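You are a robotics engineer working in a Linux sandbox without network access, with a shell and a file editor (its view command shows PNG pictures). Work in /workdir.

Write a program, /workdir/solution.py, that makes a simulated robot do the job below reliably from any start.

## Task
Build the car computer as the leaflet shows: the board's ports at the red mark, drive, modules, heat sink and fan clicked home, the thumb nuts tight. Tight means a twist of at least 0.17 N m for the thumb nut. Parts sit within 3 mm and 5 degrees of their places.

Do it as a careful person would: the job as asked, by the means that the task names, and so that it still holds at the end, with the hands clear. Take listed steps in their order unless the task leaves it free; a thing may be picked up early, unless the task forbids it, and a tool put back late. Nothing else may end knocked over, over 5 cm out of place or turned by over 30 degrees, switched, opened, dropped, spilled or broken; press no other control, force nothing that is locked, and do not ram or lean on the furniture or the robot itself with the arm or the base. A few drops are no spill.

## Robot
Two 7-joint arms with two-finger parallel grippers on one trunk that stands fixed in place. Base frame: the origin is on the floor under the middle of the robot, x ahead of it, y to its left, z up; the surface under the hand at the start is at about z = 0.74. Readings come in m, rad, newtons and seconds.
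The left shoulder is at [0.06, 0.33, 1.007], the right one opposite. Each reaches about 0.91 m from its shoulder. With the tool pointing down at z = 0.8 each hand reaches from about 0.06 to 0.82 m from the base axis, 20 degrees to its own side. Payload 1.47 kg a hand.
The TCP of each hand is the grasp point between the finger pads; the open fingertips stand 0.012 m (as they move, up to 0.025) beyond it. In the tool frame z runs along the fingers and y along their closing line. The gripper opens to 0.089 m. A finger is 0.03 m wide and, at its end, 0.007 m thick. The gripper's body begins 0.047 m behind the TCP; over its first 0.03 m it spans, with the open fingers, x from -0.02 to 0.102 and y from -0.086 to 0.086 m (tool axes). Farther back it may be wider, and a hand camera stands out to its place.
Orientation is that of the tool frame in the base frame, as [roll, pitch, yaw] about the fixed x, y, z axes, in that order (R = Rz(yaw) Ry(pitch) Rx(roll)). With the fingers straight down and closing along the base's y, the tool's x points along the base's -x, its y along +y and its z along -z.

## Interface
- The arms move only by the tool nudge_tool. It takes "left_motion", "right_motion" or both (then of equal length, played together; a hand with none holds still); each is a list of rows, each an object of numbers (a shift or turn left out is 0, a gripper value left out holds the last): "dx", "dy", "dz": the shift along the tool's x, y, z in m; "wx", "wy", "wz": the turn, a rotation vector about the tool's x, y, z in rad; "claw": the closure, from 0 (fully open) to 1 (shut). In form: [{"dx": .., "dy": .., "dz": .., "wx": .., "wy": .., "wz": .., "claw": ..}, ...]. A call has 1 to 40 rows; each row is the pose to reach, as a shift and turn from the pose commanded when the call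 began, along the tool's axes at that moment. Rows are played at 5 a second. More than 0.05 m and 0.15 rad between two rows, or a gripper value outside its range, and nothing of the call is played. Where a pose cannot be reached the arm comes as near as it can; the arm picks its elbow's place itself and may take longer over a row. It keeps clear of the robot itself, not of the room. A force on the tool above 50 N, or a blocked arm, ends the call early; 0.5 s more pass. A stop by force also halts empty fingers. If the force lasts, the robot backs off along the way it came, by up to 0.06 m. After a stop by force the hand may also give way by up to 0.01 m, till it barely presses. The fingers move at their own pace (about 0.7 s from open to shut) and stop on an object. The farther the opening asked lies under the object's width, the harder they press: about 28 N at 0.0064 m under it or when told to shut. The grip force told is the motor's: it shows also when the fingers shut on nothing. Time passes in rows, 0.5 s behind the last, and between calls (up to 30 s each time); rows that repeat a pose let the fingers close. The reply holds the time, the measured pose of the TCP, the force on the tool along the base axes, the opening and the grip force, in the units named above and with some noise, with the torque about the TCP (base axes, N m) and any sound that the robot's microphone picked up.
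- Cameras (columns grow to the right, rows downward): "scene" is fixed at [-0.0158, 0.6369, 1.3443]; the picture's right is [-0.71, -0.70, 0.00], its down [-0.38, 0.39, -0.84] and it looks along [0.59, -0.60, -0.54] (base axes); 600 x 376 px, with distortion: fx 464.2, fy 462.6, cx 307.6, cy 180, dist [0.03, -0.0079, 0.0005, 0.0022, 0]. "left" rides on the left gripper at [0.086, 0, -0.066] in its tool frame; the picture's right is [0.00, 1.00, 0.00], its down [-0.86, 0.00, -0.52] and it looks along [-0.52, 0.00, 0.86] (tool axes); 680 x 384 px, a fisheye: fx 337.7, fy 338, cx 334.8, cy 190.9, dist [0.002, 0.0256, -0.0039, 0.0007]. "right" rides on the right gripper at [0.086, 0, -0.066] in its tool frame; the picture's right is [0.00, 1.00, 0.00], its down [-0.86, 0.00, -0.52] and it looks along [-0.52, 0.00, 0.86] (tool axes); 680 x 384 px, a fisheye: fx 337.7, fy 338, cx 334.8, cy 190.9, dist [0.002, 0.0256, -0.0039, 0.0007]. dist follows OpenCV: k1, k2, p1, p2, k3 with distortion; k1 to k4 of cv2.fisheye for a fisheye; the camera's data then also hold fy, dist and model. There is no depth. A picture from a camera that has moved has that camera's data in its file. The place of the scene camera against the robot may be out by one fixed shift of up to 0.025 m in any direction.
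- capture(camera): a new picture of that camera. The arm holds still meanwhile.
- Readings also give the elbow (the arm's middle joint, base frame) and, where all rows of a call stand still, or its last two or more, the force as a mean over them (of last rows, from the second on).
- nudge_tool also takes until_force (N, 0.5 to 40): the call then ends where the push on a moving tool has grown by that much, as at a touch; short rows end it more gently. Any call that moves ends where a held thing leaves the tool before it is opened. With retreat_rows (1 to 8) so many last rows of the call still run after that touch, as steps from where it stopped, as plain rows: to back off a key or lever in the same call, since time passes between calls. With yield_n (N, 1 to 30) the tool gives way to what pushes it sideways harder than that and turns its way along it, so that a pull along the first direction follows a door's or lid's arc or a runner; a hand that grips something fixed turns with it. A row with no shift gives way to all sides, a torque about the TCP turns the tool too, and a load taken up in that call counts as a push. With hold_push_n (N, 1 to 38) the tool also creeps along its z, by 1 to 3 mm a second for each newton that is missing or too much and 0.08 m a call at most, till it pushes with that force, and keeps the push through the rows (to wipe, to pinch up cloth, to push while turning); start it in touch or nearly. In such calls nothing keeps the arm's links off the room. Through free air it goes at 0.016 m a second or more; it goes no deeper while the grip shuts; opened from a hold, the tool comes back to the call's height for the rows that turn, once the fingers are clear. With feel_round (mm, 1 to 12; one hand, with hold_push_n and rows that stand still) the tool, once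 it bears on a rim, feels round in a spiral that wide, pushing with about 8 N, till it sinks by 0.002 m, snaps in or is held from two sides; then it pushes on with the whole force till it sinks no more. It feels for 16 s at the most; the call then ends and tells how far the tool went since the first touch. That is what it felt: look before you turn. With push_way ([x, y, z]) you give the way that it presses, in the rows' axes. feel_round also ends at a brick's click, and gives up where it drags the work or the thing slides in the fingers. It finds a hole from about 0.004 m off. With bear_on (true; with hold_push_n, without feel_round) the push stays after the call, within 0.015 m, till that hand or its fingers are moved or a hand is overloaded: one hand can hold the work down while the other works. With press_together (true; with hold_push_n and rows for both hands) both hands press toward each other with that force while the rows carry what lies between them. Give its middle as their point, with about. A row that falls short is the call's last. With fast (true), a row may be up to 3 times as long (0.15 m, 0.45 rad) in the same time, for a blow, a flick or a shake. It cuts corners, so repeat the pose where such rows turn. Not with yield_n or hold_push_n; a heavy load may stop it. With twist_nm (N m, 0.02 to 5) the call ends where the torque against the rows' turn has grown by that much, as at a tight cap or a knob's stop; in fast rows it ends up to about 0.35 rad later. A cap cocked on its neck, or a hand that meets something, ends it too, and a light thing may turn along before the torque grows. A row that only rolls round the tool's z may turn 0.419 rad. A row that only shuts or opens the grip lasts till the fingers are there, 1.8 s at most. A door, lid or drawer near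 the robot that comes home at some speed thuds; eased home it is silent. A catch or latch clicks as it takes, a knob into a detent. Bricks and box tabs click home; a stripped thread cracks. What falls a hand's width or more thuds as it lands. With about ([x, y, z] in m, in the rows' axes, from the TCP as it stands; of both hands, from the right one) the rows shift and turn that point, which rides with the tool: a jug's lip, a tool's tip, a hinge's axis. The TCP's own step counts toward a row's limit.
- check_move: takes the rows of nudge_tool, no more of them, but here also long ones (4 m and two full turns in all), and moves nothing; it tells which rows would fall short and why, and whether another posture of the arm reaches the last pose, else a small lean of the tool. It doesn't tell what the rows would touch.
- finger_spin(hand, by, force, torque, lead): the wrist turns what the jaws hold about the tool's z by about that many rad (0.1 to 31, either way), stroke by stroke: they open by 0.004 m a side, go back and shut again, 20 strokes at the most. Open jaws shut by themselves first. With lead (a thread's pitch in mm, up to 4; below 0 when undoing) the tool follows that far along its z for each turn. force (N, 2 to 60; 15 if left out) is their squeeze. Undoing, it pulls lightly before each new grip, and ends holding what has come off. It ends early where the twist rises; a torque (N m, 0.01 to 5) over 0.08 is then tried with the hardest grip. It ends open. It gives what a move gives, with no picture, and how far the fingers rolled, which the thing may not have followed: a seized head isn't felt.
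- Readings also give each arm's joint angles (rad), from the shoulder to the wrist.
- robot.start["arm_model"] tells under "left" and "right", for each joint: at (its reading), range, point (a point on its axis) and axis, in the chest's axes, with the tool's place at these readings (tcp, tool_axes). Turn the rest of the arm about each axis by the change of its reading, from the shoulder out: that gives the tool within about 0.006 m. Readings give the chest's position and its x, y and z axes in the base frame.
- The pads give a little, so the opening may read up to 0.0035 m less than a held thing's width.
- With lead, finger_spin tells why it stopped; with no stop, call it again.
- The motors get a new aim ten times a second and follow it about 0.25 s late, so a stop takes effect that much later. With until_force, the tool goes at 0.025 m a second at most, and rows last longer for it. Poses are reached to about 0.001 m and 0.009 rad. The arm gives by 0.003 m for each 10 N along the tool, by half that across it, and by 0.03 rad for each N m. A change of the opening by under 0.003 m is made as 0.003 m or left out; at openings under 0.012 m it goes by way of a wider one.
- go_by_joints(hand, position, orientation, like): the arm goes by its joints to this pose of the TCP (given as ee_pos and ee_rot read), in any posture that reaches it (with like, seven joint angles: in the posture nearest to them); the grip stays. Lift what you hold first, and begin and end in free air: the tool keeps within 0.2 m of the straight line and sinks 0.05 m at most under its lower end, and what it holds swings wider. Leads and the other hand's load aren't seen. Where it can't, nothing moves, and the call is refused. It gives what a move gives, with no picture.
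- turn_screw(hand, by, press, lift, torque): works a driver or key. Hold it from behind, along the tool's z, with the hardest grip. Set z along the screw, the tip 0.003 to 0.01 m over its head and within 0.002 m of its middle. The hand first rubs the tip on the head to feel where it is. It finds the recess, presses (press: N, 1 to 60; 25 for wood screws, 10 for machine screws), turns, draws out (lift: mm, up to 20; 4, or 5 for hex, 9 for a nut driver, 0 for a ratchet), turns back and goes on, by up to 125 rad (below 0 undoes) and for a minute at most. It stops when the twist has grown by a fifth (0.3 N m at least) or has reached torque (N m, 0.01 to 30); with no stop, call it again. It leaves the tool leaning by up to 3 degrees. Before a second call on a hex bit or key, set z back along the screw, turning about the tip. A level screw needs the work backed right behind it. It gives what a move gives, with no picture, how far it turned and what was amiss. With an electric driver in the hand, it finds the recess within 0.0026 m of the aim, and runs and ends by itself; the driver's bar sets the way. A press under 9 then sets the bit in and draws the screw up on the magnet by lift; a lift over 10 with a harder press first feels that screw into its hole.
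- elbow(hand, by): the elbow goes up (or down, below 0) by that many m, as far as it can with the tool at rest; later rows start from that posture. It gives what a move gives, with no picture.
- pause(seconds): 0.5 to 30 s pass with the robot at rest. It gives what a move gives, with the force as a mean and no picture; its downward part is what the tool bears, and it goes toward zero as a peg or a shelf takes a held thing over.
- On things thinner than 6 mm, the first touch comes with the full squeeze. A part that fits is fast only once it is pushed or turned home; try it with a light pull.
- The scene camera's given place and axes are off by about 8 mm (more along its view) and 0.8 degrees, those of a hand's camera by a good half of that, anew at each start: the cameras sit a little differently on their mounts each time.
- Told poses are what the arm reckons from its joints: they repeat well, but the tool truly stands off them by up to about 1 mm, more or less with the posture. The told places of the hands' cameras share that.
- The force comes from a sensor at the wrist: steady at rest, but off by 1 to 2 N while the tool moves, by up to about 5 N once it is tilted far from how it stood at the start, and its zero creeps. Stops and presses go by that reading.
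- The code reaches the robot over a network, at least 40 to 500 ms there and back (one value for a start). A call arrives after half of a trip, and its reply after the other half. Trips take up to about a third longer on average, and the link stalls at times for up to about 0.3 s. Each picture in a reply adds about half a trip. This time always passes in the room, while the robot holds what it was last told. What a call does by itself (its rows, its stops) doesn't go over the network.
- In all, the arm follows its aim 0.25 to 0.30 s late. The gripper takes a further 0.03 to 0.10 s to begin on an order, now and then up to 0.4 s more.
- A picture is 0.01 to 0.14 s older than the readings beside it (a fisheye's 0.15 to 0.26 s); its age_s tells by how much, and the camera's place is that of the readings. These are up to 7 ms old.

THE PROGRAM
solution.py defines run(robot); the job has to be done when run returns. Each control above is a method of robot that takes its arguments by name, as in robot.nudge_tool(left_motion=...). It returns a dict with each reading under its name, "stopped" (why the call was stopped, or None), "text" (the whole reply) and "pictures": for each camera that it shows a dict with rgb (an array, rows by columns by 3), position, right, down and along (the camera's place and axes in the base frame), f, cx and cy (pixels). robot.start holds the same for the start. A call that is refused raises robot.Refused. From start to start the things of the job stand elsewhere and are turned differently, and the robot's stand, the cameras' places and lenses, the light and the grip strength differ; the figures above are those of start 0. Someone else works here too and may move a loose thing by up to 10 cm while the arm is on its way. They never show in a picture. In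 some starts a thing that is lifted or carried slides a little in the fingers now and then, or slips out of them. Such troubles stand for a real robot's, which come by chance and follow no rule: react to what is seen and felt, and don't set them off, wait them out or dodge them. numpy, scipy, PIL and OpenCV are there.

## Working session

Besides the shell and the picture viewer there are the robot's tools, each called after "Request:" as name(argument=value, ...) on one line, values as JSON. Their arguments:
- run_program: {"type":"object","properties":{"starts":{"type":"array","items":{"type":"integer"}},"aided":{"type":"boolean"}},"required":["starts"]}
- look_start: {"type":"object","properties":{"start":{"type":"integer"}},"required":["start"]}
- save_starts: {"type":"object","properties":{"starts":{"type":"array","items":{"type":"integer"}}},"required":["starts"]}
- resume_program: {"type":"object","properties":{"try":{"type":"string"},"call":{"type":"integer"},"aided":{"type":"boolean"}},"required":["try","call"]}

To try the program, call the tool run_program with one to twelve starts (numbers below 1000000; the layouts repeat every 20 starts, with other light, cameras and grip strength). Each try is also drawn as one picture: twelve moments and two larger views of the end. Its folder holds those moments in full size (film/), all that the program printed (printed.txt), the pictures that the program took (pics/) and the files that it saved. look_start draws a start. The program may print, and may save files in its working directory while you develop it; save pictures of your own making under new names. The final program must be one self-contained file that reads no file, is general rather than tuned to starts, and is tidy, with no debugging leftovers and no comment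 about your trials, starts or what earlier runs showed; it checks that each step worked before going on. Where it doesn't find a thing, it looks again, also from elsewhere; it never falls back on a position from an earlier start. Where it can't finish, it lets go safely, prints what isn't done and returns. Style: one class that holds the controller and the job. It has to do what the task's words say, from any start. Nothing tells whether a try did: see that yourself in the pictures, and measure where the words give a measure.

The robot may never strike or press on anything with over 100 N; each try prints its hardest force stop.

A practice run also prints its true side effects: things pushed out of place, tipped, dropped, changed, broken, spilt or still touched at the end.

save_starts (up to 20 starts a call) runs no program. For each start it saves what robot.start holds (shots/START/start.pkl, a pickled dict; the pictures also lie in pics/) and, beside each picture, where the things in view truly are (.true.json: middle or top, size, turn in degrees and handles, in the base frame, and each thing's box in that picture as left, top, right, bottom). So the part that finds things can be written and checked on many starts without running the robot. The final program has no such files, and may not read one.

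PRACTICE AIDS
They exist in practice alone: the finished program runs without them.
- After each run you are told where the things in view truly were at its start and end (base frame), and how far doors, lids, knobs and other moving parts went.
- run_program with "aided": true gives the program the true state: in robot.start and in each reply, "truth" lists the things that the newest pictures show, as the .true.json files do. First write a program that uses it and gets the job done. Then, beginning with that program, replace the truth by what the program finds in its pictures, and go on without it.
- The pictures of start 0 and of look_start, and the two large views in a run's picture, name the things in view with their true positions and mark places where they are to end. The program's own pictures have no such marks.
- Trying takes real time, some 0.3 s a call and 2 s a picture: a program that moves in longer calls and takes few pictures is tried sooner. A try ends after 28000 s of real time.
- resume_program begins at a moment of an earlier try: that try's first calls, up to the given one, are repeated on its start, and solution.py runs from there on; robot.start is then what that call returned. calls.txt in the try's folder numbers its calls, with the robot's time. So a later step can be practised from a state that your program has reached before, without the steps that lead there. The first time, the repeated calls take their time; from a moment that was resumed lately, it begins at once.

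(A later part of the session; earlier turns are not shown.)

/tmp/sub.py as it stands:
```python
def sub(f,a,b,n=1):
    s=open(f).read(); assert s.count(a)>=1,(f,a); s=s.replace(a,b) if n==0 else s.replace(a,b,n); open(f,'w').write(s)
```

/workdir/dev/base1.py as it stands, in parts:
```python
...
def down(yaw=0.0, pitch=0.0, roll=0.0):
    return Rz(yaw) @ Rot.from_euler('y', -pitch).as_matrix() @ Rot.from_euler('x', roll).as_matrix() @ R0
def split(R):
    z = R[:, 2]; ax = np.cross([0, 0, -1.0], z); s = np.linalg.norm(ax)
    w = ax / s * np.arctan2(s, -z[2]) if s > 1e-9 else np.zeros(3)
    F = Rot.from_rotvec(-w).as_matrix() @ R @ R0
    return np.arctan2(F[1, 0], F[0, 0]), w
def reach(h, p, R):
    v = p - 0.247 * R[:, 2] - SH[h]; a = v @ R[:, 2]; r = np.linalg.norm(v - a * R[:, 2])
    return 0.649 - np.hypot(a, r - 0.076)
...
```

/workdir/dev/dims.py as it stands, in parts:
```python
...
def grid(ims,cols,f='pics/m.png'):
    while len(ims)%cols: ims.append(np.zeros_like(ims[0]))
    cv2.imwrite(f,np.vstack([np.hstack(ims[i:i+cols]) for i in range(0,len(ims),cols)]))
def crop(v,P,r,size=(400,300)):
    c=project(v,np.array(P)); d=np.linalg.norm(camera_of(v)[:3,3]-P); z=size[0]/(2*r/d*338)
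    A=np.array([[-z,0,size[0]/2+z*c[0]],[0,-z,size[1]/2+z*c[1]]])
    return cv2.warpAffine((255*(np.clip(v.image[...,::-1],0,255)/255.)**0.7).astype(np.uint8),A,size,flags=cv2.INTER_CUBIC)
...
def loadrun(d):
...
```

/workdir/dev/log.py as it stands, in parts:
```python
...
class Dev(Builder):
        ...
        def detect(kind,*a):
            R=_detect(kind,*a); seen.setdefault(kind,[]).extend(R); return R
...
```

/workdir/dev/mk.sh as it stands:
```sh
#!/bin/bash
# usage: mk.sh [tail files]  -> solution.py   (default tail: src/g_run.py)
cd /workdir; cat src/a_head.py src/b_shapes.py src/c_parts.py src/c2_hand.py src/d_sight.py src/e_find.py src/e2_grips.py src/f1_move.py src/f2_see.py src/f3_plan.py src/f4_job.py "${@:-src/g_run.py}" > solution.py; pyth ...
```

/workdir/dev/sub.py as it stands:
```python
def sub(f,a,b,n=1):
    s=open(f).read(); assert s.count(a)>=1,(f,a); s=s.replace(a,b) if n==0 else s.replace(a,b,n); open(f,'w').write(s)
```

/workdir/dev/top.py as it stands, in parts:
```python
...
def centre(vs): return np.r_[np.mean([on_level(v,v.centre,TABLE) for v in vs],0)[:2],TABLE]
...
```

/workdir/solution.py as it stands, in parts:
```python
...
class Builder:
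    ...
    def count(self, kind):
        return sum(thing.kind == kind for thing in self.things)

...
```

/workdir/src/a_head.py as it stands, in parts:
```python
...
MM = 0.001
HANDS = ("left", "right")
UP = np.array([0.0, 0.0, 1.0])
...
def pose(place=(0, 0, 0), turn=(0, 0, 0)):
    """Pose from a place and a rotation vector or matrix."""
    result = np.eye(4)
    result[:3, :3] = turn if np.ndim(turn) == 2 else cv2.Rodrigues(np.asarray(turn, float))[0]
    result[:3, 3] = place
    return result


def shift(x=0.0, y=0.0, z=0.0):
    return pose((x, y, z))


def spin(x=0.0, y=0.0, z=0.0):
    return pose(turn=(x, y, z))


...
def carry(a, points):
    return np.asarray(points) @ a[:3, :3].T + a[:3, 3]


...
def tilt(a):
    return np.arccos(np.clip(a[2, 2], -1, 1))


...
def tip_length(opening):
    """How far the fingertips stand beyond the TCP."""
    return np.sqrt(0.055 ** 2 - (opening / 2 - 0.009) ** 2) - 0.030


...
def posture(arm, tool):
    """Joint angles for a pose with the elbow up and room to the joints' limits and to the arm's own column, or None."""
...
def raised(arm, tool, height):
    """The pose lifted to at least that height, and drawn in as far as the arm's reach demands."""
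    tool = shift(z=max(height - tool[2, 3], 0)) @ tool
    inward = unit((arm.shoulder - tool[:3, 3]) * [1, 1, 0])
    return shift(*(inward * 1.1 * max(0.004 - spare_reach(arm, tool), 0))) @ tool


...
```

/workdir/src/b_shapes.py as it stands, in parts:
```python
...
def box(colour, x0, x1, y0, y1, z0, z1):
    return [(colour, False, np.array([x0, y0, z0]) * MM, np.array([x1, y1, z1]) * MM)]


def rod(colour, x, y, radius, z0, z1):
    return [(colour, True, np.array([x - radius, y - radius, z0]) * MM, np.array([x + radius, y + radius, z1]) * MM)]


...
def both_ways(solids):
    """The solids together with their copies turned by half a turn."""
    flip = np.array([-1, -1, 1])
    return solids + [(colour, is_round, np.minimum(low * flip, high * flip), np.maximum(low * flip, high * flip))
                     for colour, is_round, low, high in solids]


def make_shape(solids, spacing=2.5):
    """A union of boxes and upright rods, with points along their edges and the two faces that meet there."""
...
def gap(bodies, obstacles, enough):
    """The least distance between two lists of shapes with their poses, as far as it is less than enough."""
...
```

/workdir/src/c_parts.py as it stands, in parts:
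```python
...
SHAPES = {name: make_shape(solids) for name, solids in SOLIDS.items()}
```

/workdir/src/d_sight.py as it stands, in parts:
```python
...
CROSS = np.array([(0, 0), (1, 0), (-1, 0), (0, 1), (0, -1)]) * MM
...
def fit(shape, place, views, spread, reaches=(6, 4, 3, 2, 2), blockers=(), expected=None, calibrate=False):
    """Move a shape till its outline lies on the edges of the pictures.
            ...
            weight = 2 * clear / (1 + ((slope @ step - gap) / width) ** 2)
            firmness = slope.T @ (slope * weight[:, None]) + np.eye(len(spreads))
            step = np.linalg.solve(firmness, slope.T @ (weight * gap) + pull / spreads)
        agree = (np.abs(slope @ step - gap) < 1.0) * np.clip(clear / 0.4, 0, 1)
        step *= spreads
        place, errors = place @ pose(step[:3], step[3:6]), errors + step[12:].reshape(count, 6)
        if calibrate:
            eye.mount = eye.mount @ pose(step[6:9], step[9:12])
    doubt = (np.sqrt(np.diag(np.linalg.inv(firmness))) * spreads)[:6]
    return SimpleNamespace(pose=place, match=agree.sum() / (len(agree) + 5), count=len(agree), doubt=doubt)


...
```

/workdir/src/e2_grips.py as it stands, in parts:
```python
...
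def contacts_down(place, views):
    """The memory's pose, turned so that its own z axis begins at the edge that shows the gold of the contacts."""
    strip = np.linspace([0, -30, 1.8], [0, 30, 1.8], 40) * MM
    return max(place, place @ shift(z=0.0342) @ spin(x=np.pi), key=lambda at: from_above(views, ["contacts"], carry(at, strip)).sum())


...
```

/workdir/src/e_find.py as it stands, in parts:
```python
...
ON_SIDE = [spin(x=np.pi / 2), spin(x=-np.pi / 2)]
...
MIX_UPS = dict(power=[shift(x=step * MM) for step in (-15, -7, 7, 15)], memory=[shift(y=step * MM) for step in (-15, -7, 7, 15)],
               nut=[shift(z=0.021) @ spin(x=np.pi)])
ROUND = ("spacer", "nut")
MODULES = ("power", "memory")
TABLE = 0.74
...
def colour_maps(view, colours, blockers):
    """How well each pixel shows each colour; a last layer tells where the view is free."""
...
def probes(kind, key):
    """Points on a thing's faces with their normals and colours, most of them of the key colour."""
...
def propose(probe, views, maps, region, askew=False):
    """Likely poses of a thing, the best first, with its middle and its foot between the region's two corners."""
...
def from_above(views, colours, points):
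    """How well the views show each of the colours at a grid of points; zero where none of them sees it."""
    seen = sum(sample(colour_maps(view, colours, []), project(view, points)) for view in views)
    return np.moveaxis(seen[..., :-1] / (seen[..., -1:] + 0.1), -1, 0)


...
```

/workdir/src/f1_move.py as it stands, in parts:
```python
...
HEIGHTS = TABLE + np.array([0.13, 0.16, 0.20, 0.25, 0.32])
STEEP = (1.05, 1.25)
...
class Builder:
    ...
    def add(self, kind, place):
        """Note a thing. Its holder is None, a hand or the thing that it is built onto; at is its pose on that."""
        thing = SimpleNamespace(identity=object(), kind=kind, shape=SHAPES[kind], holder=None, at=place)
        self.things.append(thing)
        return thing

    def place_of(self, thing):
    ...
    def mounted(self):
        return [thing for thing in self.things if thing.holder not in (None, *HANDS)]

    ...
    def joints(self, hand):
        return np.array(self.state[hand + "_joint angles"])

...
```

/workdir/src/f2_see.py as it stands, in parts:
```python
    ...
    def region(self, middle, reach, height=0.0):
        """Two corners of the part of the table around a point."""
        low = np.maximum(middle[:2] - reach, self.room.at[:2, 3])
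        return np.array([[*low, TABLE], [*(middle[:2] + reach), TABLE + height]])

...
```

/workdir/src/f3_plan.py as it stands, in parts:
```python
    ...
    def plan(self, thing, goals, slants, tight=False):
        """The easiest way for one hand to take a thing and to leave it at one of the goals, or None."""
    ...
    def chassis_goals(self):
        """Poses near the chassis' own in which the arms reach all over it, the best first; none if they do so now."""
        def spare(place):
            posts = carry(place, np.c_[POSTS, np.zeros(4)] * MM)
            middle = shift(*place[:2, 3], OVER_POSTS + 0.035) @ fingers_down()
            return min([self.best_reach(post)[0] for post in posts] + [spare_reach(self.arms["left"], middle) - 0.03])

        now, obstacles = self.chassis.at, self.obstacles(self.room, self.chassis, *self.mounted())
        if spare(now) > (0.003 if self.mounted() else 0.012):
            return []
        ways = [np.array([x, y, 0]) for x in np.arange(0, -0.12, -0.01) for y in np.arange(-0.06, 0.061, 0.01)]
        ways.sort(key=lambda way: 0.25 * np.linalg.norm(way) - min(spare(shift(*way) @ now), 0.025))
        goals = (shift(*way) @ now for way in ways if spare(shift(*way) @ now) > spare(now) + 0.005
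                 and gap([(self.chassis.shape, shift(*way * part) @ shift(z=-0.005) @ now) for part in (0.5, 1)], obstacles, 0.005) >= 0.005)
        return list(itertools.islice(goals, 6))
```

```bash
cd /workdir && cat > dev/edge.py <<'EOF'
exec(open('dev/dims.py').read())
V,eyes=loadrun('runs/026_start133')
for v in V: v.eye.wood=v.meta['wood']
ims=[]
for i in (95,96,97,101,102,107,108,109):
    v=V[i]; v.eye=SimpleNamespace(mount=v.meta['mount'],wood=v.meta['wood']); ims.append(crop(v,[0.376,-0.186,0.752],0.035,(300,240)))
grid(ims,4)
for a,b in ((95,96),(101,102),(107,108)):
    views=[V[a],V[b]]; T=V[a].meta['things']
    nut=min((p for k,p,h in T if k=='nut'),key=lambda p:np.linalg.norm(p[:3,3]-[.376,-.186,.752]))
    others=[(SHAPES[k],p) for k,p,h in T[1:] if p is not nut and 'mat' not in k]; ground=[(SHAPES[k],p) for k,p,h in T if 'mat' in k]
    mid=carry(nut,SHAPES['nut'].middle); print('hint',mid*1e3,np.degrees(tilt(nut)).round())
    reg=np.array([[*(mid[:2]-0.1),TABLE],[*(mid[:2]+0.1),TABLE+0.017]])
    pr=probes('nut','yellow'); maps=[colour_maps(v,pr.colours,others) for v in views]
    print(' prop',[(( carry(p,SHAPES['nut'].middle)*1e3).round().tolist(),int(np.degrees(tilt(p))),int(np.degrees(np.arctan2(p[1,2],p[0,2])))) for p in propose(pr,views,maps,reg)])
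    for r in detect('nut',views,reg,others,ground,[nut],False)[:6]: print('  %.2f %.2f'%(r.score,r.match),carry(r.pose,SHAPES['nut'].middle)*1e3,np.degrees(tilt(r.pose)).round(),np.degrees(np.arctan2(r.pose[1,2],r.pose[0,2])).round())
EOF
python3 dev/edge.py
```

```text
hint [ 372.8  -185.99  747.78] 0.0
 prop [([376.0, -189.0, 755.0], 6, 128), ([379.0, -182.0, 765.0], 17, 109), ([372.0, -192.0, 766.0], 12, -73), ([386.0, -182.0, 752.0], 52, 0), ([366.0, -182.0, 753.0], 57, -165), ([384.0, -192.0, 767.0], 14, 102), ([367.0, -179.0, 766.0], 21, -22), ([384.0, -192.0, 748.0], 20, -36)]
  0.38 0.45 [ 373.46 -184.71  755.6 ] 161.0 -99.0
  0.38 0.45 [ 375.51 -185.11  750.9 ] 28.0 -142.0
  0.37 0.42 [ 372.25 -186.93  755.32] 145.0 33.0
  0.31 0.38 [ 373.05 -186.09  749.37] 12.0 114.0
  0.26 0.31 [ 379.1  -193.25  751.95] 49.0 -2.0
  0.23 0.29 [ 370.77 -184.88  746.88] 0.0 118.0
hint [ 374.44 -186.77  749.93] 31.0
 prop [([373.0, -186.0, 754.0], 9, 173), ([378.0, -193.0, 763.0], 14, 121), ([374.0, -178.0, 763.0], 13, -29), ([384.0, -189.0, 749.0], 50, -29), ([385.0, -182.0, 759.0], 15, 55), ([377.0, -176.0, 750.0], 36, -9), ([363.0, -184.0, 748.0], 18, -155), ([373.0, -199.0, 753.0], 51, -97)]
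  0.35 0.40 [ 372.96 -186.32  756.35] 173.0 24.0
  0.34 0.40 [ 372.94 -186.3   756.27] 173.0 31.0
  0.32 0.40 [ 373.36 -186.05  749.28] 0.0 177.0
  0.31 0.37 [ 372.99 -185.76  748.96] 0.0 102.0
  0.22 0.26 [ 377.38 -194.47  763.45] 25.0 128.0
  0.22 0.26 [ 384.57 -188.45  746.6 ] 46.0 -30.0
hint [ 377.14 -185.42  755.72] 90.0
 prop [([375.0, -186.0, 757.0], 88, 11), ([377.0, -192.0, 766.0], 5, 104), ([383.0, -188.0, 748.0], 43, -16), ([373.0, -180.0, 767.0], 9, 32), ([375.0, -178.0, 748.0], 50, 103), ([364.0, -186.0, 751.0], 51, 159), ([386.0, -184.0, 762.0], 21, 102), ([373.0, -194.0, 749.0], 41, -161)]
  0.71 0.80 [ 377.09 -186.22  752.66] 90.0 -180.0
  0.70 0.79 [ 377.09 -186.2   752.73] 89.0 -180.0
  0.42 0.49 [ 371.45 -186.2   752.73] 90.0 -1.0
  0.36 0.41 [ 373.58 -186.58  752.56] 90.0 14.0
  0.28 0.33 [ 382.72 -190.74  745.15] 51.0 8.0
  0.23 0.28 [ 374.48 -192.37  753.78] 63.0 -163.0
```

View /workdir/pics/m.png

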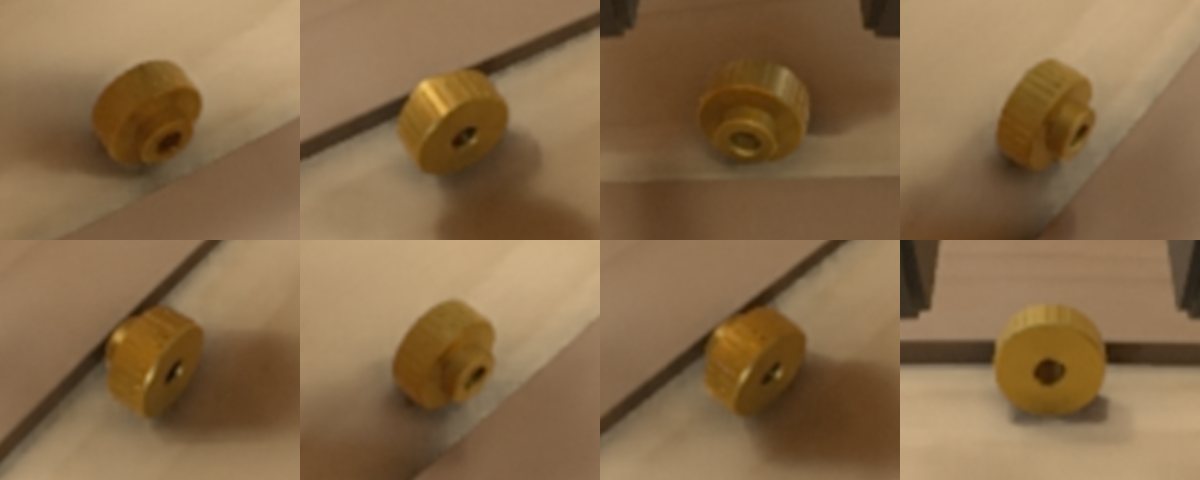

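```bash
cd /workdir && python3 - <<'EOF'
exec(open('dev/sub.py').read())
sub('src/e_find.py','''               nut=[shift(z=0.021) @ spin(x=np.pi)])''','''               nut=[shift(z=0.021) @ spin(x=np.pi)]
               + [shift(z=0.01) @ spin(z=k * np.pi / 4) @ ON_SIDE[0] @ shift(z=-0.01) for k in range(8)])''')
EOF
time python3 dev/edge.py | grep -v prop; ls runs | grep -E "start(13|33|53|73|93|133)$"
```

```text
hint [ 372.8  -185.99  747.78] 0.0
  0.70 0.80 [ 377.03 -185.95  752.62] 87.0 179.0
  0.69 0.78 [ 377.18 -185.95  752.69] 90.0 179.0
  0.67 0.77 [ 377.2  -185.93  752.64] 90.0 180.0
  0.47 0.53 [ 371.49 -185.95  752.84] 90.0 1.0
  0.44 0.51 [ 371.55 -185.9   752.78] 90.0 -0.0
  0.38 0.45 [ 373.46 -184.71  755.6 ] 161.0 -99.0
hint [ 374.44 -186.77  749.93] 31.0
  0.71 0.81 [ 377.12 -186.04  752.63] 90.0 -180.0
  0.70 0.80 [ 377.13 -186.06  752.62] 90.0 -180.0
  0.36 0.44 [ 371.4  -186.08  752.67] 90.0 -0.0
  0.35 0.40 [ 372.96 -186.32  756.35] 173.0 24.0
  0.35 0.43 [ 371.45 -186.02  752.66] 90.0 -1.0
  0.34 0.40 [ 372.94 -186.3   756.27] 173.0 31.0
hint [ 377.14 -185.42  755.72] 90.0
  0.71 0.80 [ 377.09 -186.22  752.66] 90.0 -180.0
  0.70 0.79 [ 377.09 -186.2   752.73] 89.0 -180.0
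  0.46 0.53 [ 375.52 -185.19  751.06] 45.0 -150.0
  0.42 0.49 [ 371.45 -186.2   752.73] 90.0 -1.0
  0.36 0.41 [ 373.58 -186.58  752.56] 90.0 14.0
  0.34 0.41 [ 375.07 -188.06  750.69] 48.0 137.0
006_start13
014_start53
017_start53
018_start53
019_start73
023_start93
026_start133
real	0m17.309s
user	0m17.445s
sys	0m0.612s
```

```bash
cd /workdir && dev/mk.sh && wc -l solution.py && awk 'length>125{print FILENAME":"FNR": "length}' src/*.py; python3 - <<'EOF'
import ast,re,collections
src=open('/workdir/solution.py').read(); t=ast.parse(src)
names=[]
for n in ast.walk(t):
    if isinstance(n,ast.FunctionDef): names.append(n.name)
for n in t.body:
    if isinstance(n,ast.Assign):
        for x in ast.walk(n.targets[0]):
            if isinstance(x,ast.Name): names.append(x.id)
for n in names:
    if len(re.findall(r'\b'+n+r'\b',src))<2: print('unused',n)
# keyword fields never read
for n in ast.walk(t):
    if isinstance(n,ast.Call) and getattr(n.func,'id','')=='SimpleNamespace':
        for k in n.keywords:
            if k.arg and not re.search(r'\.'+k.arg+r'\b',src): print('field unread',k.arg)
# unused locals / args
for f in ast.walk(t):
    if isinstance(f,ast.FunctionDef):
        st=collections.Counter(); ld=collections.Counter()
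        for x in ast.walk(f):
            if isinstance(x,ast.Name): (st if isinstance(x.ctx,ast.Store) else ld)[x.id]+=1
        for a in f.args.args: st[a.arg]+=1
        for k in st:
            if k not in ld and k not in('_','self'): print('local',f.name,k)
for c in re.findall(r'^    (\w+)=|, (\w+)=\[\(',src,re.M): pass
print([k for k in ('red green yellow blue grey glass white black ivory metal chip contacts brown bare wood').split() if src.count('"'+k+'"')==0])
EOF
grep -n "open(\|import \|print(" solution.py; grep -n "#" solution.py | grep -v -- "-----"
```

```text
1774 solution.py
src/c2_hand.py:34: 126
src/d_sight.py:144: 130
src/e2_grips.py:15: 134
src/e2_grips.py:65: 130
src/e2_grips.py:71: 126
src/e_find.py:25: 129
src/e_find.py:291: 134
src/f1_move.py:17: 129
src/f1_move.py:165: 127
src/f1_move.py:169: 132
src/f2_see.py:92: 127
src/f3_plan.py:10: 126
src/f3_plan.py:52: 127
src/f3_plan.py:78: 128
src/f3_plan.py:106: 141
src/f4_job.py:61: 128
src/f4_job.py:158: 137
src/f4_job.py:215: 127
unused __init__
field unread doubt
field unread identity
[]
8:import contextlib
9:import functools
10:import itertools
11:from types import SimpleNamespace
13:import cv2
14:import numpy as np
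15:from scipy.spatial.transform import Rotation
1742:                print("Trouble:", trouble)
1766:            print("The computer is built.")
1768:            print(f"Giving up, as {trouble}. Not done:", ", ".join(left))
408:# How each colour differs from what lies around it, in the logarithms of red, green and blue.
553:# A colour is a set of bounds: weights on lightness, redness and blueness against the table's wood, and the least sum.
572:# The poses that a part's own is easily taken for.
863:# Pairs of faces for the fingers: how much worse they are than the best, their middle (x, y), the axis across them,
864:# their distance, half their breadth, and the heights between which the pads may lie (for top and bottom, along x).
963:# How much wider than a thing the jaws open and how far they keep from others, from roomy to tight.
965:# How many there are of each part, and the score at which the pictures are taken to show one.
968:# Where on their mat the modules' holders are.
970:# The leaflet's steps: the part, what it goes onto, its seat on that, and how far over the seat it begins to enter.
1237:        # The right hand or its elbow may start close to the wall, and come away from it before going anywhere else.
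1265:        # A part that is high over the table may have one of the chassis' posts through its middle.
1342:        # Seen edge-on, the memory's length can't be told from its height.
1394:            # A grip that was tried before, with the thing lying there still, has not worked.
1487:        # The pads bring the faces square to them and midway between them.
```

```bash
cd /workdir && python3 - <<'EOF'
exec(open('dev/sub.py').read())
sub('src/d_sight.py','''    doubt = (np.sqrt(np.diag(np.linalg.inv(firmness))) * spreads)[:6]
    return SimpleNamespace(pose=place, match=agree.sum() / (len(agree) + 5), count=len(agree), doubt=doubt)''','''    return SimpleNamespace(pose=place, match=agree.sum() / (len(agree) + 5), count=len(agree))''')
sub('src/d_sight.py','''    return max(place, place @ shift(z=0.0342) @ spin(x=np.pi), key=lambda at: from_above(views, ["contacts"], carry(at, strip)).sum())''','''    turned = place @ shift(z=0.0342) @ spin(x=np.pi)
    return max(place, turned, key=lambda at: from_above(views, ["contacts"], carry(at, strip)).sum())''') if False else None
sub('src/f1_move.py','''        """Note a thing. Its holder is None, a hand or the thing that it is built onto; at is its pose on that."""
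''','''        """Note a thing. Its holder is None, a hand or the thing that it is built onto; at is its pose on that.

        Its identity keeps it from comparing equal to another of its kind.
        """
''')
EOF
for x in c2_hand:34 d_sight:143 e2_grips:15 e2_grips:65 e2_grips:71 e_find:25 e_find:291 f1_move:17 f1_move:168 f1_move:172 f2_see:92 f3_plan:10 f3_plan:52 f3_plan:78 f3_plan:106 f4_job:61 f4_job:158 f4_job:215; do f=${x%:*}; n=${x#*:}; echo "$x|$(sed -n ${n}p src/$f.py)"; done; awk 'length>125{print FILENAME":"FNR": "length}' src/*.py
```

```text
c2_hand:34|    return make_shape(both_ways(finger) + box("black", -22, 27, -54, 54, -75, -47) + box("black", -54, 39, -54, 54, -150, -70)
d_sight:143|    starts = [first] + [fit(shape, first @ shift(*2 * aside), [view], level, (6, 4), blockers, place).pose for aside in CROSS[1:]]
e2_grips:15|    return max(place, place @ shift(z=0.0342) @ spin(x=np.pi), key=lambda at: from_above(views, ["contacts"], carry(at, strip)).sum())
e2_grips:65|    corners = carry(turn, tips[:, None] + np.array(list(itertools.product((-15, 15), (-width / 2 - 8, width / 2 + 8), [0]))) * MM)
e2_grips:71|    return dict(hold=centre @ turn @ shift(*tips[best] - tip_length(width * MM) * UP), width=width * MM, middle=centre[:3, 3],
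e_find:25|MIX_UPS = dict(power=[shift(x=step * MM) for step in (-15, -7, 7, 15)], memory=[shift(y=step * MM) for step in (-15, -7, 7, 15)],
e_find:291|        along, across = np.moveaxis(points[..., axis] - middle[axis], axis, 0)[:, 0], np.abs(points[..., 1 - axis] - middle[1 - axis])
f1_move:17|HOLDERS = dict(memory=[shift(0.075, -0.075, 0.008) @ spin(z=np.pi / 2)], power=[shift(-0.002, -0.08, 0.008) @ spin(z=np.pi / 2)])
f1_move:168|        """The lowest height at which the arm is free to cross over to a pose, with the pose and the posture there; or None."""
f1_move:172|            first = posture(arm, raised(arm, start, height)) if height > max(start[2, 3], HEIGHTS[0]) + 0.002 else self.joints(hand)
f2_see:92|        self.find_missing([(wide[hand], self.region(mat.at[:3, 3], 0.26, 0.017)) for hand, mat in zip(HANDS[::-1], self.mats)])
f3_plan:10|            seated = place is not grip.start and tilt(place) < 0.1 and (place[2, 3] > TABLE + 0.009 or thing.kind == "memory")
f3_plan:52|        return next(filter(None, (self.plan(thing, goals, STEEP, tight) for tight in (False, True) for goals in stages)), None)
f3_plan:78|                                                self.chassis.at[1, 3] + np.arange(-0.35, 0.36, 0.025), (TABLE, TABLE + 0.008))))
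f3_plan:106|                 and gap([(self.chassis.shape, shift(*way * part) @ shift(z=-0.005) @ now) for part in (0.5, 1)], obstacles, 0.005) >= 0.005)
f4_job:61|        """Slide the chassis, held by itself or by its cover, to the first of the goals for that thing that a hand can reach."""
f4_job:158|        result = max((fit(thing.shape, home @ shift(z=height), [view], [0.0005, 0.0005, 0.004, 0.02, 0.02, 0.02], (5, 3, 2, 2), blockers)
f4_job:215|        """Build a part in, unless it has fallen in with a click; one that hangs on its post is taken again and helped down."""
src/c2_hand.py:34: 126
src/d_sight.py:143: 130
src/e2_grips.py:15: 134
src/e2_grips.py:65: 130
src/e2_grips.py:71: 126
src/e_find.py:25: 129
src/e_find.py:291: 134
src/f1_move.py:17: 129
src/f1_move.py:168: 127
src/f1_move.py:172: 132
src/f2_see.py:92: 127
src/f3_plan.py:10: 126
src/f3_plan.py:52: 127
src/f3_plan.py:78: 128
src/f3_plan.py:106: 141
src/f4_job.py:61: 128
src/f4_job.py:158: 137
src/f4_job.py:215: 127
```

```bash
cd /workdir && python3 - <<'EOF'
exec(open('dev/sub.py').read())
sub('src/c2_hand.py','''    return make_shape(both_ways(finger) + box("black", -22, 27, -54, 54, -75, -47) + box("black", -54, 39, -54, 54, -150, -70)
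                      + box("black", 27, 106, -17, 17, -100, -53) + rod("black", 0, 0, 50, -290, -150), spacing=4)''','''    body = box("black", -22, 27, -54, 54, -75, -47) + box("black", -54, 39, -54, 54, -150, -70)
    camera, wrist = box("black", 27, 106, -17, 17, -100, -53), rod("black", 0, 0, 50, -290, -150)
    return make_shape(both_ways(finger) + body + camera + wrist, spacing=4)''')
sub('src/d_sight.py','''    starts = [first] + [fit(shape, first @ shift(*2 * aside), [view], level, (6, 4), blockers, place).pose for aside in CROSS[1:]]''','''    starts = [first] + [fit(shape, first @ shift(*2 * aside), [view], level, (6, 4), blockers, place).pose
                        for aside in CROSS[1:]]''')
sub('src/e2_grips.py','''    return max(place, place @ shift(z=0.0342) @ spin(x=np.pi), key=lambda at: from_above(views, ["contacts"], carry(at, strip)).sum())''','''    turned = place @ shift(z=0.0342) @ spin(x=np.pi)
    return max(place, turned, key=lambda at: from_above(views, ["contacts"], carry(at, strip)).sum())''')
sub('src/e2_grips.py','''    corners = carry(turn, tips[:, None] + np.array(list(itertools.product((-15, 15), (-width / 2 - 8, width / 2 + 8), [0]))) * MM)''','''    outline = np.array(list(itertools.product((-15, 15), (-width / 2 - 8, width / 2 + 8), [0]))) * MM
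    corners = carry(turn, tips[:, None] + outline)''')
sub('src/e2_grips.py','''    return dict(hold=centre @ turn @ shift(*tips[best] - tip_length(width * MM) * UP), width=width * MM, middle=centre[:3, 3],
                depth=depth, cost''','''    return dict(hold=centre @ turn @ shift(*tips[best] - tip_length(width * MM) * UP), width=width * MM,
                middle=centre[:3, 3], depth=depth, cost''')
sub('src/e_find.py','''for step in (-15, -7, 7, 15)], memory=[''','''for step in (-15, -7, 7, 15)],
               memory=[''')
sub('src/e_find.py','''        along, across = np.moveaxis(points[..., axis] - middle[axis], axis, 0)[:, 0], np.abs(points[..., 1 - axis] - middle[1 - axis])''','''        along = np.moveaxis(points[..., axis] - middle[axis], axis, 0)[:, 0]
        across = np.abs(points[..., 1 - axis] - middle[1 - axis])''')
sub('src/f1_move.py',''' @ spin(z=np.pi / 2)], power=[''',''' @ spin(z=np.pi / 2)],
               power=[''')
sub('src/f1_move.py','''"""The lowest height at which the arm is free to cross over to a pose, with the pose and the posture there; or None."""''','''"""The lowest height at which the arm is free to cross to a pose, with the pose and posture there; or None."""''')
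sub('src/f1_move.py','''            first = posture(arm, raised(arm, start, height)) if height > max(start[2, 3], HEIGHTS[0]) + 0.002 else self.joints(hand)''','''            rises = height > max(start[2, 3], HEIGHTS[0]) + 0.002
            first = posture(arm, raised(arm, start, height)) if rises else self.joints(hand)''')
sub('src/f2_see.py','''self.region(mat.at[:3, 3], 0.26, 0.017)) for hand, mat in zip(HANDS[::-1], self.mats)])''','''self.region(mat.at[:3, 3], 0.26, 0.017))
                           for hand, mat in zip(HANDS[::-1], self.mats)])''')
sub('src/f3_plan.py','''            seated = place is not grip.start and tilt(place) < 0.1 and (place[2, 3] > TABLE + 0.009 or thing.kind == "memory")''','''            seated = (place is not grip.start and tilt(place) < 0.1
                      and (place[2, 3] > TABLE + 0.009 or thing.kind == "memory"))''')
sub('src/f3_plan.py','''        return next(filter(None, (self.plan(thing, goals, STEEP, tight) for tight in (False, True) for goals in stages)), None)''','''        plans = (self.plan(thing, goals, STEEP, tight) for tight in (False, True) for goals in stages)
        return next(filter(None, plans), None)''')
sub('src/f3_plan.py','''np.arange(-0.35, 0.36, 0.025), (TABLE, TABLE + 0.008))))''','''np.arange(-0.35, 0.36, 0.025),
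                                                (TABLE, TABLE + 0.008))))''')
sub('src/f3_plan.py','''        goals = (shift(*way) @ now for way in ways if spare(shift(*way) @ now) > spare(now) + 0.005
                 and gap([(self.chassis.shape, shift(*way * part) @ shift(z=-0.005) @ now) for part in (0.5, 1)], obstacles, 0.005) >= 0.005)
''','''        goals = (shift(*way) @ now for way in ways if spare(shift(*way) @ now) > spare(now) + 0.005 and is_free(way))
''')
sub('src/f3_plan.py','''        now, obstacles = self.chassis.at, self.obstacles(self.room, self.chassis, *self.mounted())
''','''        def is_free(way):
            sweep = [(self.chassis.shape, shift(*way * part) @ shift(z=-0.005) @ now) for part in (0.5, 1)]
            return gap(sweep, obstacles, 0.005) >= 0.005

        now, obstacles = self.chassis.at, self.obstacles(self.room, self.chassis, *self.mounted())
''')
sub('src/f4_job.py','''"""Slide the chassis, held by itself or by its cover, to the first of the goals for that thing that a hand can reach."""''','''"""Slide the chassis, held by itself or by its cover, to the first of that thing's goals that is in reach."""''')
sub('src/f4_job.py','''        result = max((fit(thing.shape, home @ shift(z=height), [view], [0.0005, 0.0005, 0.004, 0.02, 0.02, 0.02], (5, 3, 2, 2), blockers)
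                      for height in heights), key=lambda result: result.match)''','''        spread = [0.0005, 0.0005, 0.004, 0.02, 0.02, 0.02]
        result = max((fit(thing.shape, home @ shift(z=height), [view], spread, (5, 3, 2, 2), blockers)
                      for height in heights), key=lambda result: result.match)''')
sub('src/f4_job.py','''"""Build a part in, unless it has fallen in with a click; one that hangs on its post is taken again and helped down."""''','''"""Build a part in, unless it has fallen in with a click; one that hangs on its post is helped down."""''')
EOF
awk 'length>125{print FILENAME":"FNR": "length}' src/*.py; timeout 560 bash dev/sm.sh 26 34
```

```text
-- 26
[   2] take chassis left c5.6 w62 d5 slant 0/0 open 67/67 v0
[  13] SLIDE chassis True [-70.  20.   0.]
[  13] look_round [627.   85.9 787. ] v 1
[  58] take board left c2.4 w10 d6 slant 0/0 open 24/24 v11
[ 273] take spacer right c5.4 w14 d14 slant 22/22 open 28/22 v49
[ 430] put [ 495.  -139.1  740. ] t0
[ 490] put [ 495.  -164.1  740. ] t0
[ 528] take cover left c2.5 w12 d15 slant 0/0 open 26/17 v97
[ 540] SLIDE cover True [-28.   8.   0.]
The computer is built.
-- 34
[   2] look_round [ 346.1 -183.4 1111.9] v 0
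[  47] take board left c2.0 w18 d10 slant 0/0 open 32/32 v10
[  76] take power left c7.2 w44 d5 slant 34/56 open 58/58 v16
[  85] put [596.2 318.9 748. ] t0
[ 260] take spacer right c5.0 w14 d14 slant 22/22 open 28/22 v46
[ 290] take spacer right c5.8 w14 d5 slant 45/45 open 28/28 v52
[ 299] put [ 546.2 -156.1  748. ] t0
[ 348] take spacer right c4.5 w14 d4 slant 34/56 open 28/28 v62
[ 357] put [ 446.2 -181.1  740. ] t0
[ 470] put [ 521.2 -156.1  748. ] t0
The computer is built.
```

```bash
cd /workdir && dev/mk.sh && cp solution.py old/final_run028.py && rm -rf old/src_run028 && cp -r src old/src_run028 && tail -5 solution.py
```

```text
            self.stand_down(hand)


def run(robot):
    Builder(robot).build()
```

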